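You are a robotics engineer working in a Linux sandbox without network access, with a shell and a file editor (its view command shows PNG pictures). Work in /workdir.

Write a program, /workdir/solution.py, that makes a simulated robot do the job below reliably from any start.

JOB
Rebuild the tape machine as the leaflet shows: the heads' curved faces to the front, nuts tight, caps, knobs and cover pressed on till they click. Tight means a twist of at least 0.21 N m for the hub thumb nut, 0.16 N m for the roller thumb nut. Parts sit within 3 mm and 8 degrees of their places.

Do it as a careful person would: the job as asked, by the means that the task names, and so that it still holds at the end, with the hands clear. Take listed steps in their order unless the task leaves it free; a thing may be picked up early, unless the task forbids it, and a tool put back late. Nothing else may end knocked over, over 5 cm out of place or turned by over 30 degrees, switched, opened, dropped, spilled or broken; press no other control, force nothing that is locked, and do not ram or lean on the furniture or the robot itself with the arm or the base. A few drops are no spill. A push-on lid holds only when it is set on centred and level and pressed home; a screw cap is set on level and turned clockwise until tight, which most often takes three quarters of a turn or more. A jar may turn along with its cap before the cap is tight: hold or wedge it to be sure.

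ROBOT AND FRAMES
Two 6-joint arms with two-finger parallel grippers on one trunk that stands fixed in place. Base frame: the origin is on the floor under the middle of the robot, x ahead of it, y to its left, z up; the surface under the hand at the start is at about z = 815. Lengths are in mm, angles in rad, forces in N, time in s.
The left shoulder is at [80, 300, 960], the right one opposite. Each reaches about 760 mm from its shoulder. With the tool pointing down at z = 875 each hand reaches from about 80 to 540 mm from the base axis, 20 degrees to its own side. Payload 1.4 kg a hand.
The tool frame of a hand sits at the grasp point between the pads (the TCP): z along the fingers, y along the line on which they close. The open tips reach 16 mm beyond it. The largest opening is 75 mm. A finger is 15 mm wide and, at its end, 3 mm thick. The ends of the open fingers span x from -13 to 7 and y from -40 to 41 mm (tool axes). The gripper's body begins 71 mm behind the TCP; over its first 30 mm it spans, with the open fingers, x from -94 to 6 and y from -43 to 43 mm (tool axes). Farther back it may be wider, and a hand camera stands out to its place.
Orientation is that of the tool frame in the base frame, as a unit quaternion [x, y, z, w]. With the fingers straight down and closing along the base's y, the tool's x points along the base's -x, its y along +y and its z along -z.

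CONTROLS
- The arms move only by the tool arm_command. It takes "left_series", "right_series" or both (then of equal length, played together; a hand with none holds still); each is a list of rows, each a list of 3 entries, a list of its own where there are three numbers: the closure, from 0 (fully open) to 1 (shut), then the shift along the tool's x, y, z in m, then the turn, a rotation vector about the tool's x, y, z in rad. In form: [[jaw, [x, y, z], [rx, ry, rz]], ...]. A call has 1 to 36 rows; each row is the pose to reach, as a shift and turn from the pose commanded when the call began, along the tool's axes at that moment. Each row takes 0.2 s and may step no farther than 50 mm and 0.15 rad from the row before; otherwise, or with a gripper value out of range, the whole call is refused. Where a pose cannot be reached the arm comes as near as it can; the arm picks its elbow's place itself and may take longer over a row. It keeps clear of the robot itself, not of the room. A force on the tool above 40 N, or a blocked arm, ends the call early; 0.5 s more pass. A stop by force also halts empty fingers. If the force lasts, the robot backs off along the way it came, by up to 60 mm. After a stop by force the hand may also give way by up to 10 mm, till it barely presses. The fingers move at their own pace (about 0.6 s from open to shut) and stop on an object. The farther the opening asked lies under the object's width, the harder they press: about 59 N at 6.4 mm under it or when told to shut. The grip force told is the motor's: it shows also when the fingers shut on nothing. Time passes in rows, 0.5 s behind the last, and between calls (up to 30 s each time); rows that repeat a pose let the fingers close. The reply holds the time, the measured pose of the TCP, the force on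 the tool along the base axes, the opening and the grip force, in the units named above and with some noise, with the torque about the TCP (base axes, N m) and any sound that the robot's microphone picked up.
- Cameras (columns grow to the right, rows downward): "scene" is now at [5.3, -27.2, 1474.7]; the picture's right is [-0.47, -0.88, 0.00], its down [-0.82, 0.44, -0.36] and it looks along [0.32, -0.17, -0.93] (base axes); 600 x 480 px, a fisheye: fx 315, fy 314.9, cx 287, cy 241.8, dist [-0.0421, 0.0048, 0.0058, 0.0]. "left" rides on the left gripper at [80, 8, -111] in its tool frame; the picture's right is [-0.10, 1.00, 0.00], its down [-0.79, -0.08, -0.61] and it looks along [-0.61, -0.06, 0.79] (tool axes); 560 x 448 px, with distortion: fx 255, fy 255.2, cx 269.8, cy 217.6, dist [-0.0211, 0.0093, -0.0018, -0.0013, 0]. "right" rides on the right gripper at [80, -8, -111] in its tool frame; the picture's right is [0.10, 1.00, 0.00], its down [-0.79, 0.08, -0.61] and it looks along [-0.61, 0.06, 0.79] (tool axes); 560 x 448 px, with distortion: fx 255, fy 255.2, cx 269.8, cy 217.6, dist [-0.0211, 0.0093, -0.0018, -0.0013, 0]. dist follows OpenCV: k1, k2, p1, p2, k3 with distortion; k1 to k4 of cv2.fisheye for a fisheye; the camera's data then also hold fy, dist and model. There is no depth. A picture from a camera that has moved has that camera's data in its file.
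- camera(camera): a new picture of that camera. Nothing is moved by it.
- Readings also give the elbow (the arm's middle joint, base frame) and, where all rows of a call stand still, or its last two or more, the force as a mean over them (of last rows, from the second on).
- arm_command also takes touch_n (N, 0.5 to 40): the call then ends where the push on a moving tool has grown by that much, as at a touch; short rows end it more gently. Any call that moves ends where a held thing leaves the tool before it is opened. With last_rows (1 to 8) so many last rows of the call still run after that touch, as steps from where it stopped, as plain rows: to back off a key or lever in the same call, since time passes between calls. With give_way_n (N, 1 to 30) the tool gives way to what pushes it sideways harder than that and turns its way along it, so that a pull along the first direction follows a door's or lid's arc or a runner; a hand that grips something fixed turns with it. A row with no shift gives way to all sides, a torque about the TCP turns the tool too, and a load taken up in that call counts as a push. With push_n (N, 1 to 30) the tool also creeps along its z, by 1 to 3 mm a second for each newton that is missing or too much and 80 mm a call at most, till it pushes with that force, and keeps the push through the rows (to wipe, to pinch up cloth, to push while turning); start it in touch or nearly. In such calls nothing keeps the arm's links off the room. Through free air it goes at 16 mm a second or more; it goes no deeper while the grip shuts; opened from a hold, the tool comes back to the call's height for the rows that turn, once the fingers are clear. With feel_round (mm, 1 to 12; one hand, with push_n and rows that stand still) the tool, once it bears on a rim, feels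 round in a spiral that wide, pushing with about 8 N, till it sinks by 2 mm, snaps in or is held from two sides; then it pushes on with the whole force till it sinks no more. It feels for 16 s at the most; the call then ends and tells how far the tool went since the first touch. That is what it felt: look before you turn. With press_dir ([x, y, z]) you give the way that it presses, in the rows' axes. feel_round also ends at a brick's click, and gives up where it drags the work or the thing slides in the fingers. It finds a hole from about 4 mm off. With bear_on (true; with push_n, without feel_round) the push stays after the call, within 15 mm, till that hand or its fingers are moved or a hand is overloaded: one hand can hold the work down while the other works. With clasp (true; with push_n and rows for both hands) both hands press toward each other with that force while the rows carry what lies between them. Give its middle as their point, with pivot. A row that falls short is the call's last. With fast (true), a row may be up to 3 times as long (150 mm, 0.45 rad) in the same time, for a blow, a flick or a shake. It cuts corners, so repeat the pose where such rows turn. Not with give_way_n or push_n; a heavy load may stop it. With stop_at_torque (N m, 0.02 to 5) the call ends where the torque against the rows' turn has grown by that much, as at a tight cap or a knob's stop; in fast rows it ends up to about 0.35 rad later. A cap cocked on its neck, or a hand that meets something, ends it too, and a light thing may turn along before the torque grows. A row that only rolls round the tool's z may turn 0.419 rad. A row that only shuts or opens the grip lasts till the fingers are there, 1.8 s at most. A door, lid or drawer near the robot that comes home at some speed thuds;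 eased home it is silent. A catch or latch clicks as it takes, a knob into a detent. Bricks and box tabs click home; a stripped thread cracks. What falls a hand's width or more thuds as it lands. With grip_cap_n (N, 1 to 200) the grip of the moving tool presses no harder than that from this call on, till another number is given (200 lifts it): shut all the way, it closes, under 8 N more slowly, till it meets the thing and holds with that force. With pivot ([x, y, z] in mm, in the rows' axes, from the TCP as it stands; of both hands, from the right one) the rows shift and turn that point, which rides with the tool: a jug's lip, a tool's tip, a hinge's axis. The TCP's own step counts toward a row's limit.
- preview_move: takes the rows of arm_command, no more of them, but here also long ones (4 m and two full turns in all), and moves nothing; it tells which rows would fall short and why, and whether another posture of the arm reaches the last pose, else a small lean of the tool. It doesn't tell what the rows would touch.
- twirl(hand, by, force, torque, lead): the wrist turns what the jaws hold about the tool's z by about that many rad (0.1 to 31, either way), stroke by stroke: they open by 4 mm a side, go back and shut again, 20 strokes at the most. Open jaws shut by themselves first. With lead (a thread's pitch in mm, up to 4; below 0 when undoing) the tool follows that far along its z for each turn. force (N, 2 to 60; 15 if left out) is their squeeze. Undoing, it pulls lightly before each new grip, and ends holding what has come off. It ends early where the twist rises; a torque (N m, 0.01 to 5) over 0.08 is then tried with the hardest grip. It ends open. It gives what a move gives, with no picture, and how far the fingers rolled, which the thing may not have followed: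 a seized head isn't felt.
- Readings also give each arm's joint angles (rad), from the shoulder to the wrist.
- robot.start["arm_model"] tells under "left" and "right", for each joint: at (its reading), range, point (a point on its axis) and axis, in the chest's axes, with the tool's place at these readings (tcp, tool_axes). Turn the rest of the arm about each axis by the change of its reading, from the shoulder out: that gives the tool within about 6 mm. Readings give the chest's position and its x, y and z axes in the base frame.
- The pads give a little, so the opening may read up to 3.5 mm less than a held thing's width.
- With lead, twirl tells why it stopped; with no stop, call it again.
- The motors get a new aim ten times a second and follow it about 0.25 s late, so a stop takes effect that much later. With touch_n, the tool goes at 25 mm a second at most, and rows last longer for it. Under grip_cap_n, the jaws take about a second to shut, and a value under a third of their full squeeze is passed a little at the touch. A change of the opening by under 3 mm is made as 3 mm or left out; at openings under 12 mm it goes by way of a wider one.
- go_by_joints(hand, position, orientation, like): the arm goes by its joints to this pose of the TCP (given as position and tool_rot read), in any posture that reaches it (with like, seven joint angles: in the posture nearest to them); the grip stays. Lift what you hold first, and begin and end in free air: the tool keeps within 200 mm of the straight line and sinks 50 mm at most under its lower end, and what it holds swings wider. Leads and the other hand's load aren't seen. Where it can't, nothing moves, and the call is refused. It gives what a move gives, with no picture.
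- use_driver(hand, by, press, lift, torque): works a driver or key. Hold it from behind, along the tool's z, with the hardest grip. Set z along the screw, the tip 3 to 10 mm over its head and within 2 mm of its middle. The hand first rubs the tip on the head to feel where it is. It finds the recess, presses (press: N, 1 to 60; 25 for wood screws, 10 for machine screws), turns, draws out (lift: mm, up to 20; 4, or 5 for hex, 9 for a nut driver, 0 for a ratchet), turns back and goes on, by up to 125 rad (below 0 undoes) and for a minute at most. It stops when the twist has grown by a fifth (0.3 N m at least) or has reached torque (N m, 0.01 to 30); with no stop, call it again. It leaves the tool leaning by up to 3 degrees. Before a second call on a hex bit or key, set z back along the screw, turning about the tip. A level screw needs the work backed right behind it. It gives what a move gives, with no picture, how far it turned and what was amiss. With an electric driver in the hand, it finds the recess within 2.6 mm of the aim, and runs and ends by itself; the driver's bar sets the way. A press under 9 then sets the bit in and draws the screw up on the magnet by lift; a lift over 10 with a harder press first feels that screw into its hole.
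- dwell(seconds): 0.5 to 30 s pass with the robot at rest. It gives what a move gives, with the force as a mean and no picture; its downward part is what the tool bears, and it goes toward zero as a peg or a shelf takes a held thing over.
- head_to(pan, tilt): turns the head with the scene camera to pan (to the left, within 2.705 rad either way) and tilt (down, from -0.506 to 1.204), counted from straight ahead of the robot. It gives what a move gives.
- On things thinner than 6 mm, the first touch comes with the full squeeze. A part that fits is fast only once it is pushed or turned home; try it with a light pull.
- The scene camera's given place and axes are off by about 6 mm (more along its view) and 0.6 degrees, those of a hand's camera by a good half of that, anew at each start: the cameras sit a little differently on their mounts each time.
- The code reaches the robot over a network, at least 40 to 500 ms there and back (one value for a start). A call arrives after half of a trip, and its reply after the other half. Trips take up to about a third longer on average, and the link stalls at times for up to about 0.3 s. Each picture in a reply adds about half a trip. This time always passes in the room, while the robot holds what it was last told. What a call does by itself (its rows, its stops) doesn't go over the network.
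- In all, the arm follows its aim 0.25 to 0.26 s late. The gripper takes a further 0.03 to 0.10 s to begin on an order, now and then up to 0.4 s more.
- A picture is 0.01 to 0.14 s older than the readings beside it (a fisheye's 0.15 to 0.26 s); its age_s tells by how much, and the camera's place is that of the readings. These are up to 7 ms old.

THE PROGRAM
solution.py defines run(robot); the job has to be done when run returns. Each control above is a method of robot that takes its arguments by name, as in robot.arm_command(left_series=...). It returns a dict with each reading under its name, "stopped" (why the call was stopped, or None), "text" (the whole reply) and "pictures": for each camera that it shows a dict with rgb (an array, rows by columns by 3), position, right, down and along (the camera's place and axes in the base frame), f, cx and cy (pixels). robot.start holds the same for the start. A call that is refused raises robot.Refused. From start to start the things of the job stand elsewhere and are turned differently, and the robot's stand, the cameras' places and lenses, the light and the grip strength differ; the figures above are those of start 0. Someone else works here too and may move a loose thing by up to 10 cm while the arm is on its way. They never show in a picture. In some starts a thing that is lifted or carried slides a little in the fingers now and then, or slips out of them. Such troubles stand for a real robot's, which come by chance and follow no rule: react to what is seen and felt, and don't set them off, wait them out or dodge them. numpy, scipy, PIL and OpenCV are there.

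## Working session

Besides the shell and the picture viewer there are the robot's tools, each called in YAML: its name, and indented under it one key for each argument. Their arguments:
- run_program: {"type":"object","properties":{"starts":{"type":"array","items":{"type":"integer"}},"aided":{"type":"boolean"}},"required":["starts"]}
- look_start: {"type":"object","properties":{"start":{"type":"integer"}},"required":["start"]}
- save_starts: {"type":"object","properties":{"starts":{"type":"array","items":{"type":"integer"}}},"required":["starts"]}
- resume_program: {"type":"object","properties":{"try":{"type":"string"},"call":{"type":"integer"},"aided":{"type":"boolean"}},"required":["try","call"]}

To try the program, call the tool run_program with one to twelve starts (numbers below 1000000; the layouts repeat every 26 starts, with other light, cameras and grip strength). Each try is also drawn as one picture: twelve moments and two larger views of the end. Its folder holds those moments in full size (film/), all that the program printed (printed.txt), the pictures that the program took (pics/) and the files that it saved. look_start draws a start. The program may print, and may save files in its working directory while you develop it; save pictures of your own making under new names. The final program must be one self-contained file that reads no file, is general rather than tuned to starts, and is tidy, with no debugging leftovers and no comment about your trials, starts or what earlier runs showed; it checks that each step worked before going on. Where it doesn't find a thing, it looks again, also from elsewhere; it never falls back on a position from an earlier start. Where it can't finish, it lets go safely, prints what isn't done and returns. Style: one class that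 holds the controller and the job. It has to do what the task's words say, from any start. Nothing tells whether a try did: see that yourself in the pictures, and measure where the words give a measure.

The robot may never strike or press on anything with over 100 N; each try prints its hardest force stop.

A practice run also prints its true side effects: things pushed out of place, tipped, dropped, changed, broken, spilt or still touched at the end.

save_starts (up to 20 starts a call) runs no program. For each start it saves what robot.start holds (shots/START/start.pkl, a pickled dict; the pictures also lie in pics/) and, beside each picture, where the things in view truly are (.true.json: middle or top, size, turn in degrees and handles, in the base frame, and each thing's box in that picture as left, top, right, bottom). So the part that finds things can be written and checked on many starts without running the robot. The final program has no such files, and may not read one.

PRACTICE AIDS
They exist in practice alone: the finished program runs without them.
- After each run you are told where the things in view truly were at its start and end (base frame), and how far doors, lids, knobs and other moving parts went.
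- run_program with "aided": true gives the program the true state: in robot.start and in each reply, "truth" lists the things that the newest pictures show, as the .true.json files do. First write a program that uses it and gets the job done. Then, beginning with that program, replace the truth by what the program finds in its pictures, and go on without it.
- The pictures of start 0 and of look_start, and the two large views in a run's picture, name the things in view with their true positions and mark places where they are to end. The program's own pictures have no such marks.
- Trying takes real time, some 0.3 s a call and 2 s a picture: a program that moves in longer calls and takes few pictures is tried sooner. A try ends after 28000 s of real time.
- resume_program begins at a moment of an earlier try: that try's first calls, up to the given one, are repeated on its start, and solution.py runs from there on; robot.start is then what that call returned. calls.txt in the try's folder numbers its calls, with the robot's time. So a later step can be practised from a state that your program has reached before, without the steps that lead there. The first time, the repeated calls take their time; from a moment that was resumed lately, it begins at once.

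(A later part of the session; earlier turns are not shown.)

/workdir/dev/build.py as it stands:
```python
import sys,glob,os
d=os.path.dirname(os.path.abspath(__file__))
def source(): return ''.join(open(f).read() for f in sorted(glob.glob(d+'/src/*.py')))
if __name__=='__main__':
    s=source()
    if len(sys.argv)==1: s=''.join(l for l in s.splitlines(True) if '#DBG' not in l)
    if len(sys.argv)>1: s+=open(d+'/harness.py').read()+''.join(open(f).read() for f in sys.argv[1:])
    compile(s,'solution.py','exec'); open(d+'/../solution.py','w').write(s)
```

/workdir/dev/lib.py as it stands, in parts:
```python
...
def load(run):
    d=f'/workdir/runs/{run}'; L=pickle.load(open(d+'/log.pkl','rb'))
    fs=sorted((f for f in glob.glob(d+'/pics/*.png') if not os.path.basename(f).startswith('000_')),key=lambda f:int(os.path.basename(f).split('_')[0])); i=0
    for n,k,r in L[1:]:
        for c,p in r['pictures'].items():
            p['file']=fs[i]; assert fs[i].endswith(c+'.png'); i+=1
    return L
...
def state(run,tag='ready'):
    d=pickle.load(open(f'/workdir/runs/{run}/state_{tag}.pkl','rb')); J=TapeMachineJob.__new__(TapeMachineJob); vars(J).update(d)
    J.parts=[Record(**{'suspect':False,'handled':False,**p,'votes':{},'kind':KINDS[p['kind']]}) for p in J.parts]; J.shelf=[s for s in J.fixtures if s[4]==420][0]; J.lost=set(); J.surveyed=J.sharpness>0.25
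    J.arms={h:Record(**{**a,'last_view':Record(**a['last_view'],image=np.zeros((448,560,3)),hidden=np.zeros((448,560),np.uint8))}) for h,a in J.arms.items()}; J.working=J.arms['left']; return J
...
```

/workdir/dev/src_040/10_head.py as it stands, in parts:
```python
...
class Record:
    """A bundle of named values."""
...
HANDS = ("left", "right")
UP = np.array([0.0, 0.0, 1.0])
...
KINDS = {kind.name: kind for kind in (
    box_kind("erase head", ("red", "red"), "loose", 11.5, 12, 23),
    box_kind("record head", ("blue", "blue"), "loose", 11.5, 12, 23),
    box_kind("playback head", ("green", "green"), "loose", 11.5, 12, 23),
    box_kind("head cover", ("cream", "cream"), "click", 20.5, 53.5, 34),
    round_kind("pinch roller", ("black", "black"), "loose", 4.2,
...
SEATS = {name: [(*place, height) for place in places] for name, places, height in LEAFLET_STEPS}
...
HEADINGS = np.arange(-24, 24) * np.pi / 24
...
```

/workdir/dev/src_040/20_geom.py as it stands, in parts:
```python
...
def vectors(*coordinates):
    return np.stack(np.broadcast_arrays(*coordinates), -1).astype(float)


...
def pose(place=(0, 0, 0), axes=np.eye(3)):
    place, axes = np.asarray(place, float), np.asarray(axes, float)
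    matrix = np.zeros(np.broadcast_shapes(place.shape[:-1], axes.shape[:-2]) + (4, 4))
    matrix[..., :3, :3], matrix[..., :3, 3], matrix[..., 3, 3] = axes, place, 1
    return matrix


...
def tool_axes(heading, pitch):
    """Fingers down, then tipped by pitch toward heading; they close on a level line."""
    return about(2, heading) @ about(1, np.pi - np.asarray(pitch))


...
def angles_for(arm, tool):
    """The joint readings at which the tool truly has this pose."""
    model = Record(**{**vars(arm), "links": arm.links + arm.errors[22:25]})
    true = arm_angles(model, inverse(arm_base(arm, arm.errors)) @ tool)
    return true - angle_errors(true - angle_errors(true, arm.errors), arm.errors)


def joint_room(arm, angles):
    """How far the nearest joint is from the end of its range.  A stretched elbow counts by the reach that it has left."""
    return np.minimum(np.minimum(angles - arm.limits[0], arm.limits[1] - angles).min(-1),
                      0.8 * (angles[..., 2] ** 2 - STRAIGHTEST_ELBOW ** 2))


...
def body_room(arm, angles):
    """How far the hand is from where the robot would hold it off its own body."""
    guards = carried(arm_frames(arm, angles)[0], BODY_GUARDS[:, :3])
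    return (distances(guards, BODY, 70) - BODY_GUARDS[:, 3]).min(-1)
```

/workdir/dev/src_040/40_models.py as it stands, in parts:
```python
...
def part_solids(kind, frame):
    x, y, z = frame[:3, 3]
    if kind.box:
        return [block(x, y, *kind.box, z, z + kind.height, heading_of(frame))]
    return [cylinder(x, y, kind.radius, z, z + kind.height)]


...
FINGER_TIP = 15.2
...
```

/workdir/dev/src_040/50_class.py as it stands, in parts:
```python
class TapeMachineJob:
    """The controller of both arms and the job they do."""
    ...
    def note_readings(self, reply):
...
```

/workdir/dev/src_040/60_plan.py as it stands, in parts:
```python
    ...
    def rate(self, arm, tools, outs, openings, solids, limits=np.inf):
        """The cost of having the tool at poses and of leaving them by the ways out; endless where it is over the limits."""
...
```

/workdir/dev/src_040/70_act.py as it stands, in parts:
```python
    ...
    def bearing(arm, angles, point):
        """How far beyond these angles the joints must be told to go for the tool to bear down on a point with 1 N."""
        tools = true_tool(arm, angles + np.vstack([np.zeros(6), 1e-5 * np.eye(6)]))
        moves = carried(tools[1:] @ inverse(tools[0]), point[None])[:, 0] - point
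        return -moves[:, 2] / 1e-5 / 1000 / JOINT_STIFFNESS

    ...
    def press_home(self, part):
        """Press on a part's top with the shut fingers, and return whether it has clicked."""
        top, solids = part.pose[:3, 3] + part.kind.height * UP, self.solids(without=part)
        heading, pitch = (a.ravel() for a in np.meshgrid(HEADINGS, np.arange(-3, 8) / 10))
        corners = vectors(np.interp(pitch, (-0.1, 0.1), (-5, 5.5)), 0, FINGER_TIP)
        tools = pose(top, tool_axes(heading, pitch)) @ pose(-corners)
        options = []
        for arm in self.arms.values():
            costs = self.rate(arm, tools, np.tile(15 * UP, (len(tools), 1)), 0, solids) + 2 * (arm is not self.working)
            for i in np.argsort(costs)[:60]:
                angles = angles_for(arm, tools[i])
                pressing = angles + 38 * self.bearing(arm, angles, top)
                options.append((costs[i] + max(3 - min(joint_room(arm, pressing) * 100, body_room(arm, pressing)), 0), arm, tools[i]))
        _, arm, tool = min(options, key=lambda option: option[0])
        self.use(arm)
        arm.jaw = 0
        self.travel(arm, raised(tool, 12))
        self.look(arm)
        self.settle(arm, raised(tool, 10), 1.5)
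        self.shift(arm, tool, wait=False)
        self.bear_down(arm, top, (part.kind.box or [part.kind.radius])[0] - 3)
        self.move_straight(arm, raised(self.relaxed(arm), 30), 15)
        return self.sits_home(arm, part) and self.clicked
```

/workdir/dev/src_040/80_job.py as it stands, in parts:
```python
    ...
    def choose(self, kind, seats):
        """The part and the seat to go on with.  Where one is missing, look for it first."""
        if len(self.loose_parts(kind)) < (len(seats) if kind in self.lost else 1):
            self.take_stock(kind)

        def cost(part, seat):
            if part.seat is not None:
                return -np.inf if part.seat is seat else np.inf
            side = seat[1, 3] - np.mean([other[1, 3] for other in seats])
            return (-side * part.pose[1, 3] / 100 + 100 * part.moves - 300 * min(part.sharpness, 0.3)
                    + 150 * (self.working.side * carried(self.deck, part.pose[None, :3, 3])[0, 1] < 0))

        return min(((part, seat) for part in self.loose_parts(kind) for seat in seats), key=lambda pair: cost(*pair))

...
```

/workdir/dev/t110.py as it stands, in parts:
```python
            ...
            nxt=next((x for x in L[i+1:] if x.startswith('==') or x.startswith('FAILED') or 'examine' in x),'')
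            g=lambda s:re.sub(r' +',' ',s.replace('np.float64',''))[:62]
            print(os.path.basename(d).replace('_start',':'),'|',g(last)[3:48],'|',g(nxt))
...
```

```bash
cd /workdir/dev; ls ../runs/042_start317 | head; sed -n 652,670p ../runs/042_start317/calls.txt; cat harness.py | head -60; cat src/50_class.py | sed -n 1,215p
```

```text
calls.txt
film
film.png
log.pkl
out.txt
pics
printed.txt
solution.py
state_ready.pkl
views.pkl
652 1780.6 s arm_command
653 1783.1 s arm_command
654 1785.6 s arm_command
655 1786.9 s arm_command
656 1790.0 s arm_command
657 1792.5 s arm_command
658 1793.8 s arm_command
659 1796.5 s arm_command
660 1796.8 s camera
661 1798.5 s arm_command
662 1798.7 s camera
663 1802.1 s arm_command
664 1805.4 s arm_command
665 1809.8 s arm_command
666 1811.1 s arm_command
667 1812.6 s arm_command
668 1812.8 s camera
669 1816.3 s arm_command
670 1816.4 s camera

# ===== practice harness (not part of the final program) =====
import pickle, time, traceback
np.set_printoptions(precision=2, suppress=True, linewidth=200)
LIMIT=1900
class TimeUp(BaseException): pass
class Logged:
    def __init__(s, robot):
        s.r, s.start, s.Refused, s.log, s.t = robot, robot.start, robot.Refused, [], 0
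        s.real={}; s.t0=time.time(); s.add('start', {}, robot.start)
    def add(s, n, k, r):
        r = dict(r); r['pictures'] = {c: {**p, 'rgb': None} for c, p in r.get('pictures', {}).items()}
        s.t = r.get('time', s.t); s.last = r
        s.log.append((n, k, r))
    def __getattr__(s, n):
        def f(**k):
            t=time.time(); r = getattr(s.r, n)(**k); s.real[n]=s.real.get(n,0)+time.time()-t; s.add(n, k, r)
            if s.t>LIMIT: raise TimeUp()
            return r
        return f
    def save(s):
        pickle.dump(s.log, open('log.pkl', 'wb')); pickle.dump(_views, open('views.pkl', 'wb'))
_out = []; _views = {}
def _recorded(method):
    def f(J, *a, **k):
        v = method(J, *a, **k); arm = v.arm; v.call = len(J.robot.log) - 1
        _views[v.call] = dict({k: x for k, x in vars(v).items() if k not in ('image', 'hidden', 'arm', 'fit', 'tones')}, hand=arm and arm.hand,
            opening=arm and arm.opening, load=arm and arm.load and (arm.load.kind.name, arm.load.in_hand), deck=J.deck,
            parts=[(p.kind.name, p.pose.copy(), p.seated) for p in J.parts if p.in_hand is None and p.kind],
            shapes=[([p.kind.upright]+FALLEN[p.kind.upright]).index(p.kind) for p in J.parts if p.in_hand is None and p.kind])
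        return v
    return f
TapeMachineJob.look = _recorded(TapeMachineJob.look)
TapeMachineJob.look_with_head = _recorded(TapeMachineJob.look_with_head)
def dump(J,tag):
    plain=lambda r:{k:v for k,v in vars(r).items()}
    d={k:v for k,v in vars(J).items() if k in('fixtures','table','deck','spots','sharpness')}
    d['parts']=[{**plain(p),'kind':p.kind.name,'votes':{}} for p in J.parts]
    d['arms']={h:{**plain(a),'load':None,'viewpoints':None,'last_view':{k:v for k,v in vars(a.last_view).items() if k in('focal','centre','fisheye','distortion','pose')}} for h,a in J.arms.items()}
    pickle.dump(d,open(f'state_{tag}.pkl','wb'))
def say(*a):
    _out.append(' '.join(str(x) for x in a))
def run(robot):
    lg = Logged(robot)
    try:
        experiment(lg)
    except TimeUp: say('TIME UP'); print('time up')
    except Exception:
        say(traceback.format_exc()); print(traceback.format_exc()[-400:])
    finally:
        say('REAL',round(time.time()-lg.t0),{k:round(v) for k,v in lg.real.items()},'cpu',round(time.process_time()),'sim',lg.t); lg.save(); open('out.txt', 'w').write('\n'.join(_out) + '\n')

class TapeMachineJob:
    """The controller of both arms and the job they do."""

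    def __init__(self, robot):
        self.robot = robot
        self.arms = {hand: self.describe_arm(hand) for hand in HANDS}
        self.parts, self.lost = [], set()
        self.fixtures = machine_solids() + [block(0, 0, 2000, 2000, TABLE - 100, TABLE)]
        self.table = self.fixtures[-1]
        self.deck = self.shelf = self.working = self.spots = self.sharpness = self.surveyed = self.bare_panel = None
        self.clicked = False
        self.note_readings(robot.start)
        for arm in self.arms.values():
            arm.aim = arm.told = arm.reading

    # ------------------------------------------------------------------------------------------------------ readings

    def describe_arm(self, hand):
        start = self.robot.start
        model = start["arm_model"][hand]
        used = [0, 1, 3, 4, 5, 6]
        points = np.array(model["point"])[used] + start["chest position"]
        axes = unit(np.array(model["axis"])[used])
        tool = pose(np.add(model["tcp"], start["chest position"]),
                    Rotation.from_matrix(np.transpose(model["tool_axes"])).as_matrix())
        wrist = points[4] + axes[4] * ((points[5] - points[4]) @ axes[4])
        arm = Record(hand=hand, side=1 if hand == "left" else -1, foot=np.r_[points[0, :2], points[1, 2]],
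                     shoulder=np.linalg.norm((points[1] - points[0])[:2]),
                     links=np.linalg.norm(np.diff([*points[1:4], wrist], axis=0), axis=1),
                     hand_offset=(tool[:3, 3] - wrist) @ tool[:3, :3], mount=from_twist(CAMERA_MOUNTS[hand]),
                     base=pose((0, 0, -PANEL_HEIGHT)), errors=0 * ARM_ERRORS, spread=np.diag(ARM_ERRORS ** 2),
                     sightings=[], finger_sightings=[], offset=np.eye(4), jaw=FULL_OPENING, load=None, width=0.0,
                     rows=[], bias=np.eye(4), fell_short=False, viewpoints=None, last_view=None)
        senses = np.sign([axes[0, 2], 1, 1, 1, axes[4] @ np.cross(axes[3], points[3] - wrist), -axes[5] @ tool[:3, 2]])
        ends = np.array(model["range"])[used].T - np.array(model["at"])[used]
        arm.limits = np.sort(arm_angles(arm, tool) + senses * ends, axis=0)
        arm.limits[0, 2] = STRAIGHTEST_ELBOW
        return arm

    def note_readings(self, reply):
        for hand, arm in self.arms.items():
            arm.reading = pose(reply[hand + "_position"], Rotation.from_quat(reply[hand + "_tool_rot"]).as_matrix())
            arm.angles = arm_angles(arm, arm.reading)
            arm.opening = reply[hand + "_gripper_width"]
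            arm.force, arm.moment = np.array(reply[hand + "_contact_force"]), np.array(reply[hand + "_moment"])
        self.clicked |= any(sound in reply["text"].partition("heard")[2] for sound in ("snap", "click"))
        return reply

    @staticmethod
    def tool(arm):
        return arm.offset @ true_tool(arm, arm.angles)

    @staticmethod
    def aimed(arm):
        """Where the tool would truly be if the arm stood just as it was last told."""
        return true_tool(arm, arm_angles(arm, arm.aim))

    @staticmethod
    def relaxed(arm):
        """The pose to ask for to take all strain off the arm."""
        return true_tool(arm, arm.angles)

    def distance_to(self, arm, goal):
        return np.linalg.norm((goal - self.tool(arm))[:3, 3])

    def holder(self):
        return next((arm for arm in self.arms.values() if arm.load), None)

    def held_pose(self, arm):
        return self.tool(arm) @ arm.load.in_hand

    @staticmethod
    def load_points(arm):
        return arm.load and carried(arm.load.in_hand, part_hull(arm.load.kind))

    # -------------------------------------------------------------------------------------------------------- motion

    def send(self, arm, aims, wait=True, may_stop=False, **options):
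        """Play poses of the base frame, one a row.  Without wait they are kept back, to go out with the next ones.

        Returns whether the robot stopped short of their end.
        """
        arm.rows += [(float(1 - arm.jaw / FULL_OPENING), aim) for aim in aims]
        arm.aim = aims[-1]
        while wait and arm.rows:
            twists = to_twist(inverse(arm.told) @ np.array([aim for _, aim in arm.rows[:36]]))
            count = np.argmax(np.r_[np.linalg.norm(twists[:, 3:], axis=1), np.inf] > 2.95)
            rows, arm.rows = arm.rows[:count], arm.rows[count:]
            series = [[jaw, (twist[:3] / 1000).tolist(), twist[3:].tolist()] for (jaw, _), twist in zip(rows, twists)]
            try:
                reply = self.note_readings(self.robot.arm_command(**{arm.hand + "_series": series}, **options))
            except self.robot.Refused as refusal:
                arm.rows, arm.aim = [], arm.told
                raise Trouble(f"a move was refused: {refusal}")
            arm.told = rows[-1][1]
            arm.fell_short |= "out of reach" in reply["text"]
            if "out of reach" in reply["text"]: say('  SHORT',reply["text"].partition("the arm can:")[2].split('\n')[0]) #DBG
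            if reply["stopped"]:
                arm.rows, arm.aim, arm.told = [], arm.reading, arm.reading
                if may_stop:
                    return True
                raise Trouble(reply["stopped"])
        return False

    def follow(self, arm, path, pace=45.0, ending=(), **options):
        """Run through joint angles, given close together, at up to pace mm a row, easing in and out.

        The ending holds joint angles for rows that follow as they are.
        """
        aims = np.concatenate([[arm.aim], arm_frames(arm, within_reach(arm, path))[0]])
        steps = to_twist(inverse(aims[:-1]) @ aims[1:])
        costs = np.maximum(np.linalg.norm(steps[:, :3], axis=1) / pace,
                           np.linalg.norm(steps[:, 3:], axis=1) / np.minimum(0.4 if options.get("fast") else 0.14, pace / 200))
        covered = np.r_[0, np.cumsum(costs + 1e-9)]
        speeds = np.r_[0.5, np.ones(max(0, int(np.ceil(covered[-1] - 1.35)))), 0.6, 0.25]
        marks = np.interp(np.cumsum(speeds) / speeds.sum() * covered[-1], covered, np.arange(len(covered)))
        index = np.minimum(marks.astype(int), len(steps) - 1)
        rows = aims[index] @ from_twist(steps[index] * (marks - index)[:, None])
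        return self.send(arm, np.concatenate([rows, arm_frames(arm, within_reach(arm, np.reshape(ending, (-1, 6))))[0]]), **options)

    def move_straight(self, arm, goal, pace=25.0, shake=False, **options):
        """With shake, a dying shake at the end frees the joints from their friction."""
        path = angles_for(arm, between(self.aimed(arm), goal, np.linspace(0.1, 1, 10)))
        ending = path[-1] + np.outer([1.5, 1.5, -1.1, -1.1, 0.8, 0.8, -0.5, -0.5, 0.25, 0], DITHER) if shake else ()
        return self.follow(arm, path, pace, ending, **options)

    def note_bias(self, arm):
        """Note by how much the arm's aim lies off its tool, while that stands in free air."""
        arm.bias = self.aimed(arm) @ inverse(self.tool(arm))

    def shift(self, arm, goal, pace=12.0, **options):
        """Move by as much as the tool truly is from a goal."""
        self.note_bias(arm)
        return self.move_straight(arm, arm.bias @ goal, pace, **options)

    def settle(self, arm, goal, tolerance):
        """Bring the tool to a pose in free air, exactly above all in x and y."""
        for attempt in range(4):
            miss = (goal - self.tool(arm))[:3, 3]
            say('    settle',miss) #DBG
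            if np.hypot(*miss[:2]) < tolerance and abs(miss[2]) < 4 or attempt == 3:
                return
            self.shift(arm, between(self.tool(arm), goal, 0.8 if attempt else 1.0), shake=True)

    def set_jaw(self, arm, opening, **options):
        arm.jaw = float(np.clip(opening, 0, FULL_OPENING))
        return self.send(arm, np.array([arm.aim] * 2), **options)

    @staticmethod
    def parking_angles(arm):
        return arm_angles(arm, pose(arm.foot + about(2, 1.45 * arm.side) @ (250, 0, 35), tool_axes(1.45 * arm.side, 0)))

    # ------------------------------------------------------------------------------------------ pictures, calibration

    def take_picture(self, camera):
        picture = self.robot.camera(camera=camera)["pictures"][camera]
        axes = Rotation.from_matrix(np.transpose([picture["right"], picture["down"], picture["along"]])).as_matrix()
        image = np.asarray(picture["rgb"], np.float32)
        return Record(image=image, told=pose(picture["position"], axes), hidden=np.zeros(image.shape[:2], np.uint8),
                      focal=np.array([picture["f"], picture.get("fy", picture["f"])]),
                      centre=np.array([picture["cx"], picture["cy"]]), fisheye=picture.get("model") == "fisheye",
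                      distortion=np.array(picture.get("dist", np.zeros(5)), float), located=False, doubt=np.full(3, 10.0), arm=None)

    @staticmethod
    def camera_pose(arm, angles, errors):
        return true_tool(arm, angles, errors) @ true_mount(arm, errors[..., 16:22])

    def camera_slopes(self, arm, angles):
        """The camera's poses at these readings, and how each moves with each of the arm's errors."""
        nudges = np.vstack([0 * ARM_ERRORS, np.diag(ARM_ERRORS * 1e-3)])
        poses = self.camera_pose(arm, angles[:, None], arm.errors + nudges)
        slopes = to_twist(inverse(poses[:, :1]) @ poses[:, 1:]) / (ARM_ERRORS * 1e-3)[:, None]
        return poses[:, 0], np.swapaxes(slopes, 1, 2)

    @staticmethod
    def play_spread(slopes):
        by_play = slopes[..., 6:12] * JOINT_PLAY
        return by_play @ np.swapaxes(by_play, -1, -2) + np.diag([0.2] * 3 + [0.0007] * 3) ** 2

    def calibrate(self, arm):
        """Fit the arm's errors to all the camera poses that the deck has shown."""
        angles, seen, spreads = (np.reshape([sighting[i] for sighting in arm.sightings], (-1, *shape))
                                 for i, shape in enumerate([(6,), (4, 4), (6, 6)]))
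        for _ in range(3):
            poses, slopes = self.camera_slopes(arm, angles)
            misses = to_twist(inverse(poses) @ seen)
            weights = np.linalg.inv(spreads + self.play_spread(slopes))
            weights /= 1 + (np.einsum("ni,nij,nj->n", misses, weights, misses) * (len(angles) > 6) / 40)[:, None, None]
            information = np.diag(ARM_ERRORS ** -2.0) + np.einsum("nia,nij,njb->ab", slopes, weights, slopes)
            pull = np.einsum("nia,nij,nj->a", slopes, weights, misses) - arm.errors / ARM_ERRORS ** 2
            if arm.finger_sightings:
                mounts, spreads_of_mounts = zip(*arm.finger_sightings)
                weight = np.linalg.inv(np.mean(spreads_of_mounts, 0) + np.diag([0.3] * 3 + [0.002] * 3) ** 2)
                information[16:22, 16:22] += weight
                pull[16:22] += weight @ (np.median(mounts, 0) - arm.errors[16:22])
            arm.spread = np.linalg.inv(information)
            arm.errors = arm.errors + arm.spread @ pull

    def locate(self, view, spread):
        """Correct a view's pose by the deck's edges.  Returns the fit, or None where too little of the deck shows."""
        def deck_for(twist):
            return view.pose @ inverse(from_twist(twist)) @ inverse(view.pose)

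        edges, fit = deck_edges(view.pose[:3, 3]), None
        edges = edges[unblocked(edges[:, :3], view.pose[:3, 3], self.solids(fixed=False), 2)]
        if np.sqrt(np.trace(spread[3:, 3:])) + np.sqrt(np.trace(spread[:3, :3])) / 400 < 0.03:
            fit = fit_edges(view, lambda eye: edges, deck_for, spread * 4)
        if fit is None or fit.seen > 60 and fit.share < 0.6:
            wider = spread + np.diag([2.5] * 3 + [0.006] * 3) ** 2
            fit = fit_edges(view, lambda eye: edges, deck_for, wider * 4, search_edges(view, edges, deck_for, wider))
        fit = fit if fit.hits >= 50 and fit.share >= 0.6 else None
        if fit:
            view.pose = view.pose @ from_twist(fit.values)
        ahead = view.pose[:3, :3] @ np.c_[np.eye(3), np.cross(np.eye(3), 140 * UP).T]
```

```bash
cd /workdir/dev; python3 - <<'E'
import pickle,glob,collections,re
L=pickle.load(open('../runs/042_start317/log.pkl','rb'))
for i in (657,658,665,666):
    n,k,r=L[i]; print(i,n,r['stopped'],'|',r['text'][:420].replace('\n',' / '))
C=collections.Counter()
for f in sorted(glob.glob('../runs/0[34]*/log.pkl')):
    try: L=pickle.load(open(f,'rb'))
    except Exception as e: continue
    for n,k,r in L:
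        if r.get('stopped'): C[re.sub(r'[-0-9.]+','#',r['stopped'])[:90]]+=1
for k,v in C.most_common(): print(v,k)
E
```

```text
657 arm_command stopped in row 7 (right hand): the arm was blocked; the commanded pose is now the measured one | time: 1792.5 / left_position: [83.8, 542.8, 994.9] / left_tool_rot: [-0.667, 0.745, -0.001, -0.003] / left_contact_force: [-0.7, -0.2, -0.7] / left_moment: [-0.01, 0.01, 0.01] / left_gripper_width: 31.7 / left_grip_force: 0.0 / left_joint angles: [-1.47, 0.066, 0.0, 1.698, 1.382, 1.573, -0.01] / left_elbow: [64.0, 336.9, 1223.1] / right_position: [324.3, 229.5, 838.5] / right_tool_rot: [-0.459, 0.839, 0.168, 0.239] / right_contact_force: 
658 arm_command None | time: 1793.8 / left_position: [83.9, 542.9, 994.9] / left_tool_rot: [-0.667, 0.745, -0.001, -0.003] / left_contact_force: [0.2, -0.1, 0.6] / left_mean force: [-0.01, -0.19, 0.01] / left_moment: [-0.02, -0.03, -0.01] / left_gripper_width: 31.7 / left_grip_force: 0.0 / left_joint angles: [-1.47, 0.066, 0.0, 1.698, 1.382, 1.573, -0.01] / left_elbow: [64.0, 336.9, 1223.1] / right_position: [323.9, 229.6, 838.6] / right_tool_rot: [-0.459, 0.83
665 arm_command stopped in row 16 (right hand): the arm was blocked; the commanded pose is now the measured one | time: 1809.8 / left_position: [83.9, 542.9, 994.9] / left_tool_rot: [-0.667, 0.745, -0.001, -0.003] / left_contact_force: [-0.7, 0.5, -0.7] / left_moment: [-0.01, 0.01, 0.01] / left_gripper_width: 31.7 / left_grip_force: 0.0 / left_joint angles: [-1.47, 0.066, 0.0, 1.698, 1.382, 1.573, -0.01] / left_elbow: [64.0, 336.9, 1223.1] / right_position: [328.7, 235.1, 860.9] / right_tool_rot: [-0.501, 0.79, 0.218, 0.279] / right_contact_force: [1
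666 arm_command None | time: 1811.1 / left_position: [83.9, 542.9, 994.9] / left_tool_rot: [-0.667, 0.745, -0.001, -0.003] / left_contact_force: [-0.7, 0.0, 0.7] / left_mean force: [0.04, -0.07, -0.35] / left_moment: [-0.02, 0.0, 0.0] / left_gripper_width: 31.7 / left_grip_force: 0.0 / left_joint angles: [-1.47, 0.066, 0.0, 1.698, 1.382, 1.573, -0.01] / left_elbow: [64.0, 336.9, 1223.1] / right_position: [326.7, 231.3, 858.2] / right_tool_rot: [-0.503, 0.793, 0
78 stopped in row # (right hand): the torque grew by the amount asked; the commanded pose is 
45 stopped in row # (left hand): the torque grew by the amount asked; the commanded pose is n
6 stopped in row # (right hand): the held thing left the tool; the commanded pose is now the
6 stopped in row # (right hand): the arm was blocked; the commanded pose is now the measured
3 stopped in row # (left hand): the held thing left the tool; the commanded pose is now the 
3 stopped in row # (left hand): the force on the tool passed its limit at # N (the readings 
1 stopped in row # (right hand): the force on the tool passed its limit at # N (the readings
1 stopped in row # (right hand): the arm was blocked (hand on something outside); the comman
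1 stopped in row # (left hand): the arm was blocked; the commanded pose is now the measured 
```

```bash
cd /workdir/dev; grep -n -A22 "^def body_room" src/*.py | cut -c1-190; cat > t111.py <<'E'
from lib import *
import pickle,glob,re,sys
for f in sorted(glob.glob('../runs/0[2-9]*/log.pkl')):
    try: L=pickle.load(open(f,'rb'))
    except Exception as e: continue
    J=None
    for i,(n,k,r) in enumerate(L):
        if r.get('stopped') and 'blocked' in r['stopped']:
            if J is None: J=TapeMachineJob(Record(start=L[0][2]))
            h='right' if 'right hand' in r['stopped'] else 'left'; J.note_readings(r); a=J.arms[h]
            print(f.split('/')[2],i,h,np.round(r[h+'_position']),'q',np.round(a.angles,2),'body',np.round(body_room(a,a.angles),1),'joint',np.round(joint_room(a,a.angles),2),'F',r[h+'_contact_force'],re.findall(r'blocked[^;]*',r['stopped'])[0][8:], 'rows',len(k.get(h+'_series',[])),re.findall(r'row \d+',r['stopped']))
E
OMP_NUM_THREADS=1 python3 t111.py | cut -c1-230
```

```text
src/20_geom.py:155:def body_room(arm, angles):
src/20_geom.py-156-    """How far the hand is from where the robot would hold it off its own body."""
src/20_geom.py-157-    guards = carried(arm_frames(arm, angles)[0], BODY_GUARDS[:, :3])
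src/20_geom.py-158-    return (distances(guards, BODY, 70) - BODY_GUARDS[:, 3]).min(-1)
025_start13 501 right [319. 196. 844.] q [ 1.09  0.9   0.88 -2.32 -0.01 -0.06] body 31.0 joint 0.57 F [0.4, -0.9, 2.1]  rows 6 ['row 6']
028_start53 360 right [ 418. -440.  867.] q [-0.38  0.09  2.17 -3.09  0.04  0.06] body 31.0 joint 0.64 F [-7.2, 2.5, 8.4]  rows 6 ['row 6']
028_start57 613 right [324. 229. 838.] q [ 1.1   1.01  0.72 -2.33  0.   -0.1 ] body 31.0 joint 0.37 F [0.3, -0.8, 1.2]  rows 7 ['row 7']
028_start75 558 right [429. 136. 836.] q [ 0.87  1.04  0.62 -2.14  0.02  0.06] body 31.0 joint 0.26 F [-0.4, -0.3, 1.8]  rows 6 ['row 6']
031_start79 322 right [ 445. -447.  867.] q [-0.34  0.18  2.09 -3.11 -0.07 -0.07] body 31.0 joint 0.73 F [-0.6, -0.6, 2.2]  rows 6 ['row 6']
032_start2 53 right [ 394. -366.  820.] q [ 0.1   0.44  1.85 -2.44 -0.82 -0.86] body 31.0 joint 0.72 F [-0.2, -1.4, 5.9] (hand on something outside) rows 36 ['row 11']
037_start235 350 right [ 422. -439.  867.] q [-0.34  0.1   2.17 -3.1  -0.07 -0.07] body 31.0 joint 0.64 F [-5.5, 1.7, 9.3]  rows 6 ['row 6']
037_start235 369 left [ 424. -122.  856.] q [-0.85  0.88  0.86 -2.27 -0.04 -0.02] body 31.0 joint 0.54 F [-1.2, 0.9, 2.8]  rows 6 ['row 6']
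037_start251 591 right [374. 186. 839.] q [ 0.99  0.93  0.86 -2.4   0.05  0.02] body 31.0 joint 0.54 F [-0.1, -1.0, 1.3]  rows 7 ['row 7']
039_start309 570 right [427. 134. 834.] q [ 0.87  1.04  0.63 -2.14  0.02  0.05] body 31.0 joint 0.27 F [1.5, 0.8, 2.3]  rows 6 ['row 6']
042_start317 657 right [324. 230. 838.] q [ 1.1   1.01  0.7  -2.31  0.01 -0.1 ] body 31.0 joint 0.35 F [0.0, 0.8, 2.5]  rows 7 ['row 7']
042_start317 665 right [329. 235. 861.] q [ 1.08  0.9   0.88 -2.5   0.1   0.01] body 31.0 joint 0.57 F [1.4, 2.4, -0.4]  rows 16 ['row 16']
```

```bash
cd /workdir/dev; for r in 025_start13 028_start53 028_start57 028_start75 031_start79 037_start235 037_start251 039_start309; do echo "-- $r"; grep -E "^==|  push |height|TROUBLE" ../runs/$r/out.txt | grep -B4 -A5 -E "push .* True (True|False)" | sed "s/np.float64//g;s/array//g;s/[()]//g;s/  */ /g" | cut -c1-100 | grep -v "^--" | head -24; done; grep -n "JOINT_STIFFNESS =" src/*
```

```text
-- 025_start13
 height 487 True 0.2 felt 1.3 [ 0.4 -0.5] -0.0 68 73 T[1. 0. 0.] 0
== level knob 1279.5 488 [ -98. -390.] True 'right', 0.5, 1.1, 'pitch', 0.5, ''
 push 13 [ 0.4 -1.6 5.2] [ 2.6 3.7 14.4] False False
 push 20 [-2.6 -4.5 0.6] [-0.7 -0.8 21.7] False False
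 push 26 [0.3 0. 7.4] [ 0.4 -0.9 2.1] True True
 height 504 True -0.3 felt 0.5 [ 1.1 -0.5] 0.0 61 69 T[ 1. 55. 0.] 0
-- 028_start53
 height 340 True -0.0 felt 0.4 [-0. 0.3] -0.0 88 114 askew [ 0.1 0.5 -0.4] 88 114 T[1. 1. 0.] 0
== roller cap 920.5 341 [ 68. -471.] True 'right', 2.8, 6.8, 'pitch', 0.7, ''
 push 13 [-4.1 -0.2 4.6] [-4.9 1. 17.4] False False
 push 20 [-8.5 0.2 -0.6] [-0.5 -0.2 19.4] False False
 push 26 [-1.4 -2.2 7.8] [-7.2 2.5 8.4] True True
 height 363 True -0.1 felt 1.8 [ 0.3 -0. ] -0.0 39 43 askew [ 2.4 -0.5 -3.8] 30 43 T[1. 0. 0.] 0
== roller cap 970.5 364 [ 49. 420.] True 'left', 0.5, 1.1, 'pitch', 0.5, ''
 push 13 [-2.2 1.7 4.8] [-0.9 1. 14.7] False True
 height 379 True 1.0 felt 1.6 [-0. -0.4] 0.0 43 43 askew [ 0.9 -1.8 0. ] 43 43 T[1. 0. 0.] 0
== reel table 1006.2 380 [-158. 374.] True 'right', 0.2, 1.1, 'pitch', 0.2, ''
-- 028_start57
 push 20 [ 0.2 -0.3 7.3] [ 0.2 0. 26.1] False True
 height 596 True -0.0 felt 1.2 [ 0.4 -0.3] -0.0 73 76 askew [ 1.3 -0.5 -1.6] 74 77 T[1. 0. 0.] 0
== level knob 1941.1 597 [ -55. -418.] True 'right', 0.6, 3.0, 'pitch', 0.6, ''
 push 13 [-1.9 -2.8 4.5] [ 0.2 2.1 14. ] False False
 push 20 [ 0.3 -0.3 8. ] [ 0.3 -0.8 1.2] True True
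 height 616 True -0.4 felt 1.4 [ 0.4 -0.1] -0.0 56 69 askew [ 0.5 0.1 -0.5] 56 69 T[1. 0. 0.] 0
-- 028_start75
 height 541 True -1.3 felt 0.0 [-0. 0.7] -0.0 76 86 askew [ 2.2 3.2 -2. ] 77 86 T[1. 0. 0.] 0
== level knob 1649.6 542 [ 31. -315.] True 'right', 0.5, 2.1, 'pitch', 0.5, ''
 push 13 [-2. -0.8 6.4] [-1.5 -2.4 14.1] False False
 push 20 [-4.6 -3.2 3.2] [-1.3 -3.8 21.4] False False
 push 26 [-0.1 -0.5 8.5] [-0.4 -0.3 1.8] True True
 height 561 True -0.2 felt 1.7 [ 0.4 -0.1] 0.0 63 69 askew [ 1.2 1. -1.1] 63 69 T[1. 0. 0.] 0
== level knob 1697.5 562 [-148. 447.] True 'left', 0.2, 0.2, 'pitch', 0.0, ''
 push 13 [-0.3 -0.2 7.8] [-1.9 1.2 17.4] False False
 push 20 [-0. 0.1 6.6] [ 1.1 -0.1 23.5] False True
 height 579 True 0.2 felt 1.4 [ 0.4 -0.3] -0.0 74 78 askew [ 1.3 -0.7 -1.4] 75 78 T[1. 0. 0.] 0
-- 031_start79
 height 300 True 0.0 felt 0.3 [-0. 0.3] 0.0 95 117 askew [ 0.1 0.4 -0.3] 95 117 T[1. 0. 0.] 0
== roller cap 804.7 301 [ 66. -469.] True 'right', 1.8, 5.7, 'pitch', 0.7, ''
 push 13 [ 2.3 -1.5 7.9] [-5.1 -0.7 14.7] False False
 push 20 [-0.6 -0.8 3.5] [-0.8 -1. 21. ] False False
 push 26 [ 9.3 -6. 11.4] [-0.6 -0.6 2.2] True False
 height 325 True 1.7 felt 3.7 [-0.1 -0.1] -0.0 15 37 askew [-0.3 0.9 1.4] 15 35 T[ 92. 574. -96.] 0
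 height 328 True 0.8 felt 3.7 [-0.3 0.3] -0.0 10 44 askew [-5.9 1.6 8.9] 20 44 T[ 24. -10. -21.] 0
 height 330 True -3.5 felt 3.7 [-0.5 -0.1] 0.0 11 44 askew [-3.8 -4. 2.4] 24 44 T[ 24. -10. -21.] 0
 TROUBLE 860.5 the roller cap is not seen on its post
== roller cap 896.0 351 [ 55. 421.] True 'left', 0.5, 1.1, 'pitch', 0.5, ''
-- 037_start235
 height 333 True -0.1 felt 0.5 [-0.1 0.3] 0.0 91 117 askew [-0. 0.4 -0.3] 91 117 T[1. 0. 0.] 0
== roller cap 897.1 334 [ 66. -471.] True 'right', 2.4, 6.4, 'pitch', 0.7, ''
 push 13 [-4.2 0.5 5. ] [ 0.3 -1. 13.4] False False
 push 20 [-7.9 0.8 0.6] [-0.8 0.6 18.2] False False
 push 26 [-1. -1.9 7.4] [-5.5 1.7 9.3] True True
 height 353 True 0.1 felt 1.2 [0.2 0.1] -0.0 41 42 askew [ 1.6 -0.3 -0.4] 41 42 T[1. 0. 0.] 0
== roller cap 938.3 354 [ 55. 420.] True 'left', 0.5, 1.1, 'pitch', 0.5, ''
 push 13 [-1.4 0.4 5.9] [ 1. -2. 14.7] False False
 push 20 [-4. 2.8 1.7] [-0.2 -0.3 21. ] False False
 push 26 [-0.5 -0.6 8.1] [-1.2 0.9 2.8] True True
 height 372 True 0.2 felt 1.5 [-0.4 -0.5] 0.0 43 43 askew [ 0.3 -1.6 -0.5] 43 43 T[1. 0. 0.] 0
== reel table 980.1 373 [-158. 375.] True 'right', 0.2, 1.1, 'pitch', 0.2, ''
 height 390 True -0.4 felt 0.8 [-0.1 0.3] -0.0 104 139 askew [-0.1 0.3 -0.5] 104 139 T[1. 0. 0.] 0
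== reel table 1022.0 391 [159. 225.] False 'left', 3.4, 6.0, 'pitch', 0.9, ''
== reel table 1056.6 403 [-16. 297.] True 'right', 0.2, 1.1, 'pitch', 0.2, ''
-- 037_start251
 push 13 [-0.1 -1.1 7.3] [ 2.7 -0.5 18.3] False True
 height 575 True 0.2 felt 1.4 [ 0.4 -0.2] -0.0 75 77 askew [-1.7 0.3 5.1] 74 76 T[1. 0. 0.] 0
== level knob 1508.0 576 [-159. -411.] True 'right', 0.6, 2.5, 'pitch', 0.6, ''
 push 13 [-1.4 -2.3 5.2] [ 2.9 3.4 14.7] False False
 push 20 [0.2 0.1 8.4] [-0.1 -1. 1.3] True True
 height 594 False -0.7 felt 1.3 [ 0.7 -0. ] 0.0 59 69 askew [ 1.5 1.4 -1.5] 57 69 T[ 1. 55. 0.] 0
-- 039_start309
 height 550 True -0.3 felt 0.0 [0.2 0.3] -0.0 68 86 askew [ 1.9 3.2 -1. ] 70 86 T[1. 0. 0.] 0
== level knob 1454.8 551 [ 30. -315.] True 'right', 0.5, 1.9, 'pitch', 0.5, ''
 push 13 [-2.1 -1. 6.4] [ 0.7 0.7 14.2] False False
 push 20 [-3.8 -3. 3.5] [-1.9 -1.9 20.4] False False
 push 26 [-0.5 0.7 8. ] [1.5 0.8 2.3] True True
 height 573 True -0.3 felt 1.4 [0.5 0.1] 0.0 60 69 askew [ 1.9 1.9 -1.7] 62 69 T[1. 0. 0.] 0
== level knob 1504.8 574 [-102. 398.] True 'left', 0.2, 0.2, 'pitch', 0.0, ''
 push 13 [0.1 0.5 8.3] [ 2.1 0.5 15.9] False False
 push 20 [-0.3 -1.2 6.4] [ 1. -0.4 24.4] False True
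 height 593 True 0.7 felt 1.6 [ 0.3 -0.3] -0.0 70 78 askew [-2.1 0.5 6.7] 69 74 T[1. 0. 0.] 0
src/10_head.py:127:JOINT_STIFFNESS = np.array([80.0, 80.0, 80.0, 10.0, 10.0, 10.0])   # N m per rad
```

```bash
cd /workdir/dev; cat > t112.py <<'E'
"""presses in logs: pitch, force reached, clicked, stopped, by kind and way (held / fingertips)"""
import glob,re,collections,numpy as np
rows=[]
for f in sorted(glob.glob('../runs/0[2-9]*/out.txt')):
    if int(f.split('/')[2][:3])<25: continue
    kind=None; prev=''; cur=None
    for l in open(f):
        if l.startswith('== ') and "'pitch'" in l:
            kind=re.match(r'== ([a-z ]+?) +[\d\[]',l).group(1); pitch=float(re.search(r"'pitch', (?:np.float64\()?(-?[\d.]+)",l).group(1))
        m=re.match(r'  push (\d+) \[(.*?)\] \[(.*?)\] (True|False) (True|False)',l)
        if m:
            if m.group(1)=='13': cur=dict(run=f.split('/')[2],kind=kind,pitch=pitch,held=prev.startswith('  home') or prev.startswith('  peck')); rows.append(cur)
            cur.update(force=int(m.group(1)),stopped=m.group(4)=='True',clicked=m.group(5)=='True',slid=np.hypot(*np.array(m.group(2).split(),float)[:2]))
        prev=l
G=collections.defaultdict(list)
for r in rows: G[(r['kind'],r['held'],min(round(abs(r['pitch'])/0.2)*0.2,0.8) if r['held'] else 0)].append(r)
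for k,v in sorted(G.items()):
    print(k[0],'held' if k[1] else 'tips',round(k[2],1),'n',len(v),'clicked',sum(r['clicked'] for r in v),'stopped',sum(r['stopped'] for r in v),'forces',sorted(collections.Counter(r['force'] for r in v).items()),'slid',np.percentile([r['slid'] for r in v],[50,95]).round(1))
print([(r['run'],r['kind'],r['held'],r['pitch'],r['force'],r['stopped'],round(r['slid'],1)) for r in rows if not r['clicked']])
E
python3 t112.py | sed 's/np.float64//g'
```

```text
head cover tips 0 n 67 clicked 67 stopped 0 forces [(13, 12), (20, 24), (26, 22), (31, 9)] slid [1.6 6. ]
level knob tips 0 n 3 clicked 2 stopped 1 forces [(13, 3)] slid [0.6 7.3]
level knob held 0.0 n 75 clicked 75 stopped 0 forces [(13, 38), (20, 31), (26, 6)] slid [0.5 1.5]
level knob held 0.2 n 35 clicked 35 stopped 0 forces [(13, 14), (20, 15), (26, 5), (31, 1)] slid [1.7 4.7]
level knob held 0.4 n 17 clicked 17 stopped 3 forces [(13, 3), (20, 8), (26, 6)] slid [3.6 7.2]
level knob held 0.6 n 10 clicked 9 stopped 3 forces [(13, 5), (20, 5)] slid [2.9 7.9]
roller cap held 0.0 n 85 clicked 85 stopped 0 forces [(13, 34), (20, 39), (26, 11), (31, 1)] slid [0.7 2.1]
roller cap held 0.2 n 15 clicked 15 stopped 0 forces [(13, 9), (20, 4), (26, 2)] slid [1.6 3.9]
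roller cap held 0.4 n 22 clicked 22 stopped 1 forces [(13, 8), (20, 11), (26, 3)] slid [3.6 7. ]
roller cap held 0.6 n 3 clicked 2 stopped 3 forces [(26, 3)] slid [ 2.6 10.2]
[('031_start79', 'roller cap', True, 0.7, 26, True, (11.1)), ('042_start317', 'level knob', True, 0.6, 20, True, (0.4)), ('042_start317', 'level knob', False, 0.6, 13, True, (8.1))]
```

```bash
cd /workdir/dev; sed -n 50,75p lib.py; cat > t113.py <<'E'
from lib import *
import glob
seen={}
for f in sorted(glob.glob('../runs/0[2-9]*/state_ready.pkl'))[::-1]:
    run=f.split('/')[2]; n=int(run.split('start')[1])%26
    seen.setdefault(n,run)
for n,run in sorted(seen.items()):
    J=state(run,'ready'); out=[]
    for name,k in (('head cover',0),('level knob',1),('roller cap',0),('roller cap',1)):
        kind=KINDS[name]; seat=pose(SEATS[name][k]); top=seat[:3,3]+kind.height*UP
        J.parts=[]; names=list(SEATS)
        solids=J.fixtures+[s for nm in names[:names.index(name)] for st in SEATS[nm] for s in part_solids(KINDS[nm],pose(st))]
        heading,pitch=(a.ravel() for a in np.meshgrid(HEADINGS,np.arange(-3,8)/10))
        tools=pose(top,tool_axes(heading,pitch))@pose(-vectors(np.interp(pitch,(-0.1,0.1),(-5,5.5)),0,FINGER_TIP))
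        O=[]
        for arm in J.arms.values():
            costs=J.rate(arm,tools,np.tile(15*UP,(len(tools),1)),0,solids)
            for i in np.argsort(costs)[:60]:
                a=angles_for(arm,tools[i]); p=a+38*J.bearing(arm,a,top)
                O.append((costs[i]+max(3-min(joint_room(arm,p)*100,body_room(arm,p)),0),np.abs(p-a).max(),arm.hand,pitch[i]))
        for w in HANDS:
            old=min(O,key=lambda o:o[0]+2*(o[2]!=w)); new=min(O,key=lambda o:o[0]+2*(o[2]!=w)+8*o[1])
            if name=='head cover' or old[2]!=new[2]: out.append(f"{name[-5:]}{k}/{w[0]}: {old[2][0]}{old[3]:.1f}({old[1]:.2f})>{new[2][0]}{new[3]:.1f}({new[1]:.2f})")
    print(n,' '.join(out))
E
OMP_NUM_THREADS=1 python3 t113.py
```

```text
        v.hidden=outlines(v,[carried(v.tool,b) for b in gripper_bodies(v.opening)],3) if v.hand else np.zeros(v.image.shape[:2],np.uint8); V[i]=v
    return V
def overlay(v,kind,F,half=None,size=200,label='',more=()):
    im,f=crop(v,F[:3,3]+kind.height/2*UP,half or kind.radius*1.3+8,size); im=np.ascontiguousarray(np.clip(im,0,255).astype(np.uint8))
    for G,col in ((F,(255,0,255)),*((G,(0,255,0)) for G in more)):
        for p in f(carried(G,part_edges(kind,(inverse(G)@v.pose)[:3,3])[:,:3])): cv2.circle(im,(int(round(p[0])),int(round(p[1]))),0,col,1)
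    cv2.putText(im,str(label),(2,11),0,.38,(255,255,0),1); return im
def state(run,tag='ready'):
    d=pickle.load(open(f'/workdir/runs/{run}/state_{tag}.pkl','rb')); J=TapeMachineJob.__new__(TapeMachineJob); vars(J).update(d)
    J.parts=[Record(**{'suspect':False,'handled':False,**p,'votes':{},'kind':KINDS[p['kind']]}) for p in J.parts]; J.shelf=[s for s in J.fixtures if s[4]==420][0]; J.lost=set(); J.surveyed=J.sharpness>0.25
    J.arms={h:Record(**{**a,'last_view':Record(**a['last_view'],image=np.zeros((448,560,3)),hidden=np.zeros((448,560),np.uint8))}) for h,a in J.arms.items()}; J.working=J.arms['left']; return J
def job_at(run,v,tag='ready'):
    J=state(run,tag); J.parts=[]
    for n,F,s in v.parts:
        p=new_part(KINDS[n],F); p.seated=s; p.sharpness=0.4; J.parts.append(p)
    J.blockers=lambda view:[s for s in J.fixtures if s[7]>TABLE]+[s for p in J.parts if not J.sought(p) for s in part_solids(p.kind,p.pose)]
    for p in J.parts:
        if p.seated: p.seat=p.pose
    return J
def label(k): return k.name+('' if k is k.upright else str(k.attitude[2,:3].round().astype(int)).replace(' ',''))
0 cover0/l: l0.7(0.47)>r0.1(0.15) cover0/r: r0.0(0.17)>r0.1(0.15)
1 cover0/l: r0.0(0.17)>r0.1(0.16) cover0/r: r0.0(0.17)>r0.1(0.16)  knob1/l: l0.6(0.38)>r0.1(0.14)
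2 cover0/l: l0.2(0.22)>l0.2(0.22) cover0/r: r0.0(0.17)>r0.1(0.12) r cap1/l: l0.7(0.47)>r0.1(0.10)
3 cover0/l: l0.3(0.23)>l0.3(0.23) cover0/r: r0.4(0.24)>r0.4(0.24) r cap1/l: l0.7(0.47)>r0.1(0.20)
4 cover0/l: l0.1(0.20)>l0.1(0.20) cover0/r: r0.4(0.24)>r0.4(0.24)
5 cover0/l: l0.0(0.17)>l0.1(0.16) cover0/r: r0.6(0.38)>r0.6(0.32)  knob1/r: r0.7(0.47)>l0.1(0.12)
6 cover0/l: l0.0(0.17)>l0.0(0.17) cover0/r: r0.1(0.19)>r0.1(0.19)
7 cover0/l: l0.3(0.23)>l0.3(0.23) cover0/r: r0.2(0.22)>r0.2(0.22) r cap1/l: l0.7(0.47)>r0.1(0.18)
8 cover0/l: l0.2(0.22)>l0.2(0.22) cover0/r: r0.3(0.22)>r0.3(0.22) r cap0/r: r0.7(0.47)>l0.0(0.18)
9 cover0/l: l0.4(0.24)>l0.4(0.24) cover0/r: r0.3(0.23)>r0.3(0.23) r cap0/r: r0.7(0.47)>l0.1(0.21)
10 cover0/l: l0.0(0.17)>l0.1(0.16) cover0/r: r0.1(0.20)>r0.1(0.20) r cap0/r: r0.6(0.38)>l0.1(0.12)
11 cover0/l: l0.1(0.19)>l0.1(0.19) cover0/r: r0.2(0.21)>r0.2(0.21)
12 cover0/l: l0.3(0.23)>l0.3(0.23) cover0/r: r0.0(0.18)>r0.0(0.18) r cap1/l: l0.7(0.47)>r0.1(0.14)
13 cover0/l: l0.0(0.17)>l0.0(0.17) cover0/r: r0.4(0.24)>r0.4(0.24)
14 cover0/l: l0.1(0.21)>l0.1(0.21) cover0/r: r0.3(0.22)>r0.3(0.22) r cap0/r: r0.7(0.47)>l0.0(0.17)
15 cover0/l: l0.0(0.19)>l0.0(0.19) cover0/r: r0.2(0.21)>r0.2(0.21)
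16 cover0/l: l0.7(0.47)>r0.2(0.21) cover0/r: r0.2(0.21)>r0.2(0.21)
17 cover0/l: l0.0(0.18)>l0.0(0.18) cover0/r: r0.6(0.38)>r0.5(0.29)  knob1/r: r0.6(0.38)>l0.1(0.15)
18 cover0/l: l0.0(0.18)>l0.0(0.18) cover0/r: r0.2(0.22)>r0.2(0.22) r cap0/r: r0.7(0.47)>l0.1(0.14)
19 cover0/l: l0.0(0.17)>l0.0(0.17) cover0/r: l0.0(0.17)>l0.0(0.17)
20 cover0/l: l0.1(0.20)>l0.1(0.20) cover0/r: r0.0(0.18)>r0.0(0.18)
21 cover0/l: l0.7(0.47)>r0.1(0.14) cover0/r: r0.0(0.17)>r0.1(0.14)
22 cover0/l: l0.0(0.18)>l0.0(0.18) cover0/r: r0.3(0.22)>r0.3(0.22) r cap0/r: r0.7(0.48)>l0.1(0.15)
23 cover0/l: l0.3(0.22)>l0.3(0.22) cover0/r: r0.6(0.39)>r0.6(0.32)
24 cover0/l: l0.7(0.47)>r0.1(0.15) cover0/r: r0.0(0.17)>r0.1(0.15)
25 cover0/l: l0.0(0.17)>l0.1(0.15) cover0/r: r0.3(0.23)>r0.3(0.23)
```

```bash
cd /workdir/dev; cat > /tmp/p1.py <<'E'
import re
def rep(f,a,b):
    s=open(f).read(); assert s.count(a)==1,(f,a,s.count(a)); open(f,'w').write(s.replace(a,b))
rep('src/80_job.py',"return (-side * part.pose[1, 3] / 100 + 100 * part.moves - 300 * min(part.sharpness, 0.3)\n",
 "return (-side * part.pose[1, 3] / 100 + 100 * part.moves - 800 * part.handled - 300 * min(part.sharpness, 0.3)\n")
rep('src/80_job.py','"""The part and the seat to go on with.  Where one is missing, look for it first."""',
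 '"""The part and the seat to go on with.  Where one is missing, look for it first.  One that was in hand is surely real."""')
rep('src/70_act.py',"""                pressing = angles + 38 * self.bearing(arm, angles, top)
                options.append((costs[i] + max(3 - min(joint_room(arm, pressing) * 100, body_room(arm, pressing)), 0), arm, tools[i]))
""","""                strain = 38 * self.bearing(arm, angles, top)
                room = min(joint_room(arm, angles + strain) * 100, body_room(arm, angles + strain))
                options.append((costs[i] + 15 * np.abs(strain).max() + max(3 - room, 0), arm, tools[i]))
""")
rep('src/70_act.py','''"""Press on a part's top with the shut fingers, and return whether it has clicked."""''',
 '''"""Press on a part's top with the shut fingers, in a posture that gives little, and return whether it has clicked."""''')
E
python3 /tmp/p1.py && python3 build.py aid.py ec.py e8.py && echo ok
```

```text
ok
```

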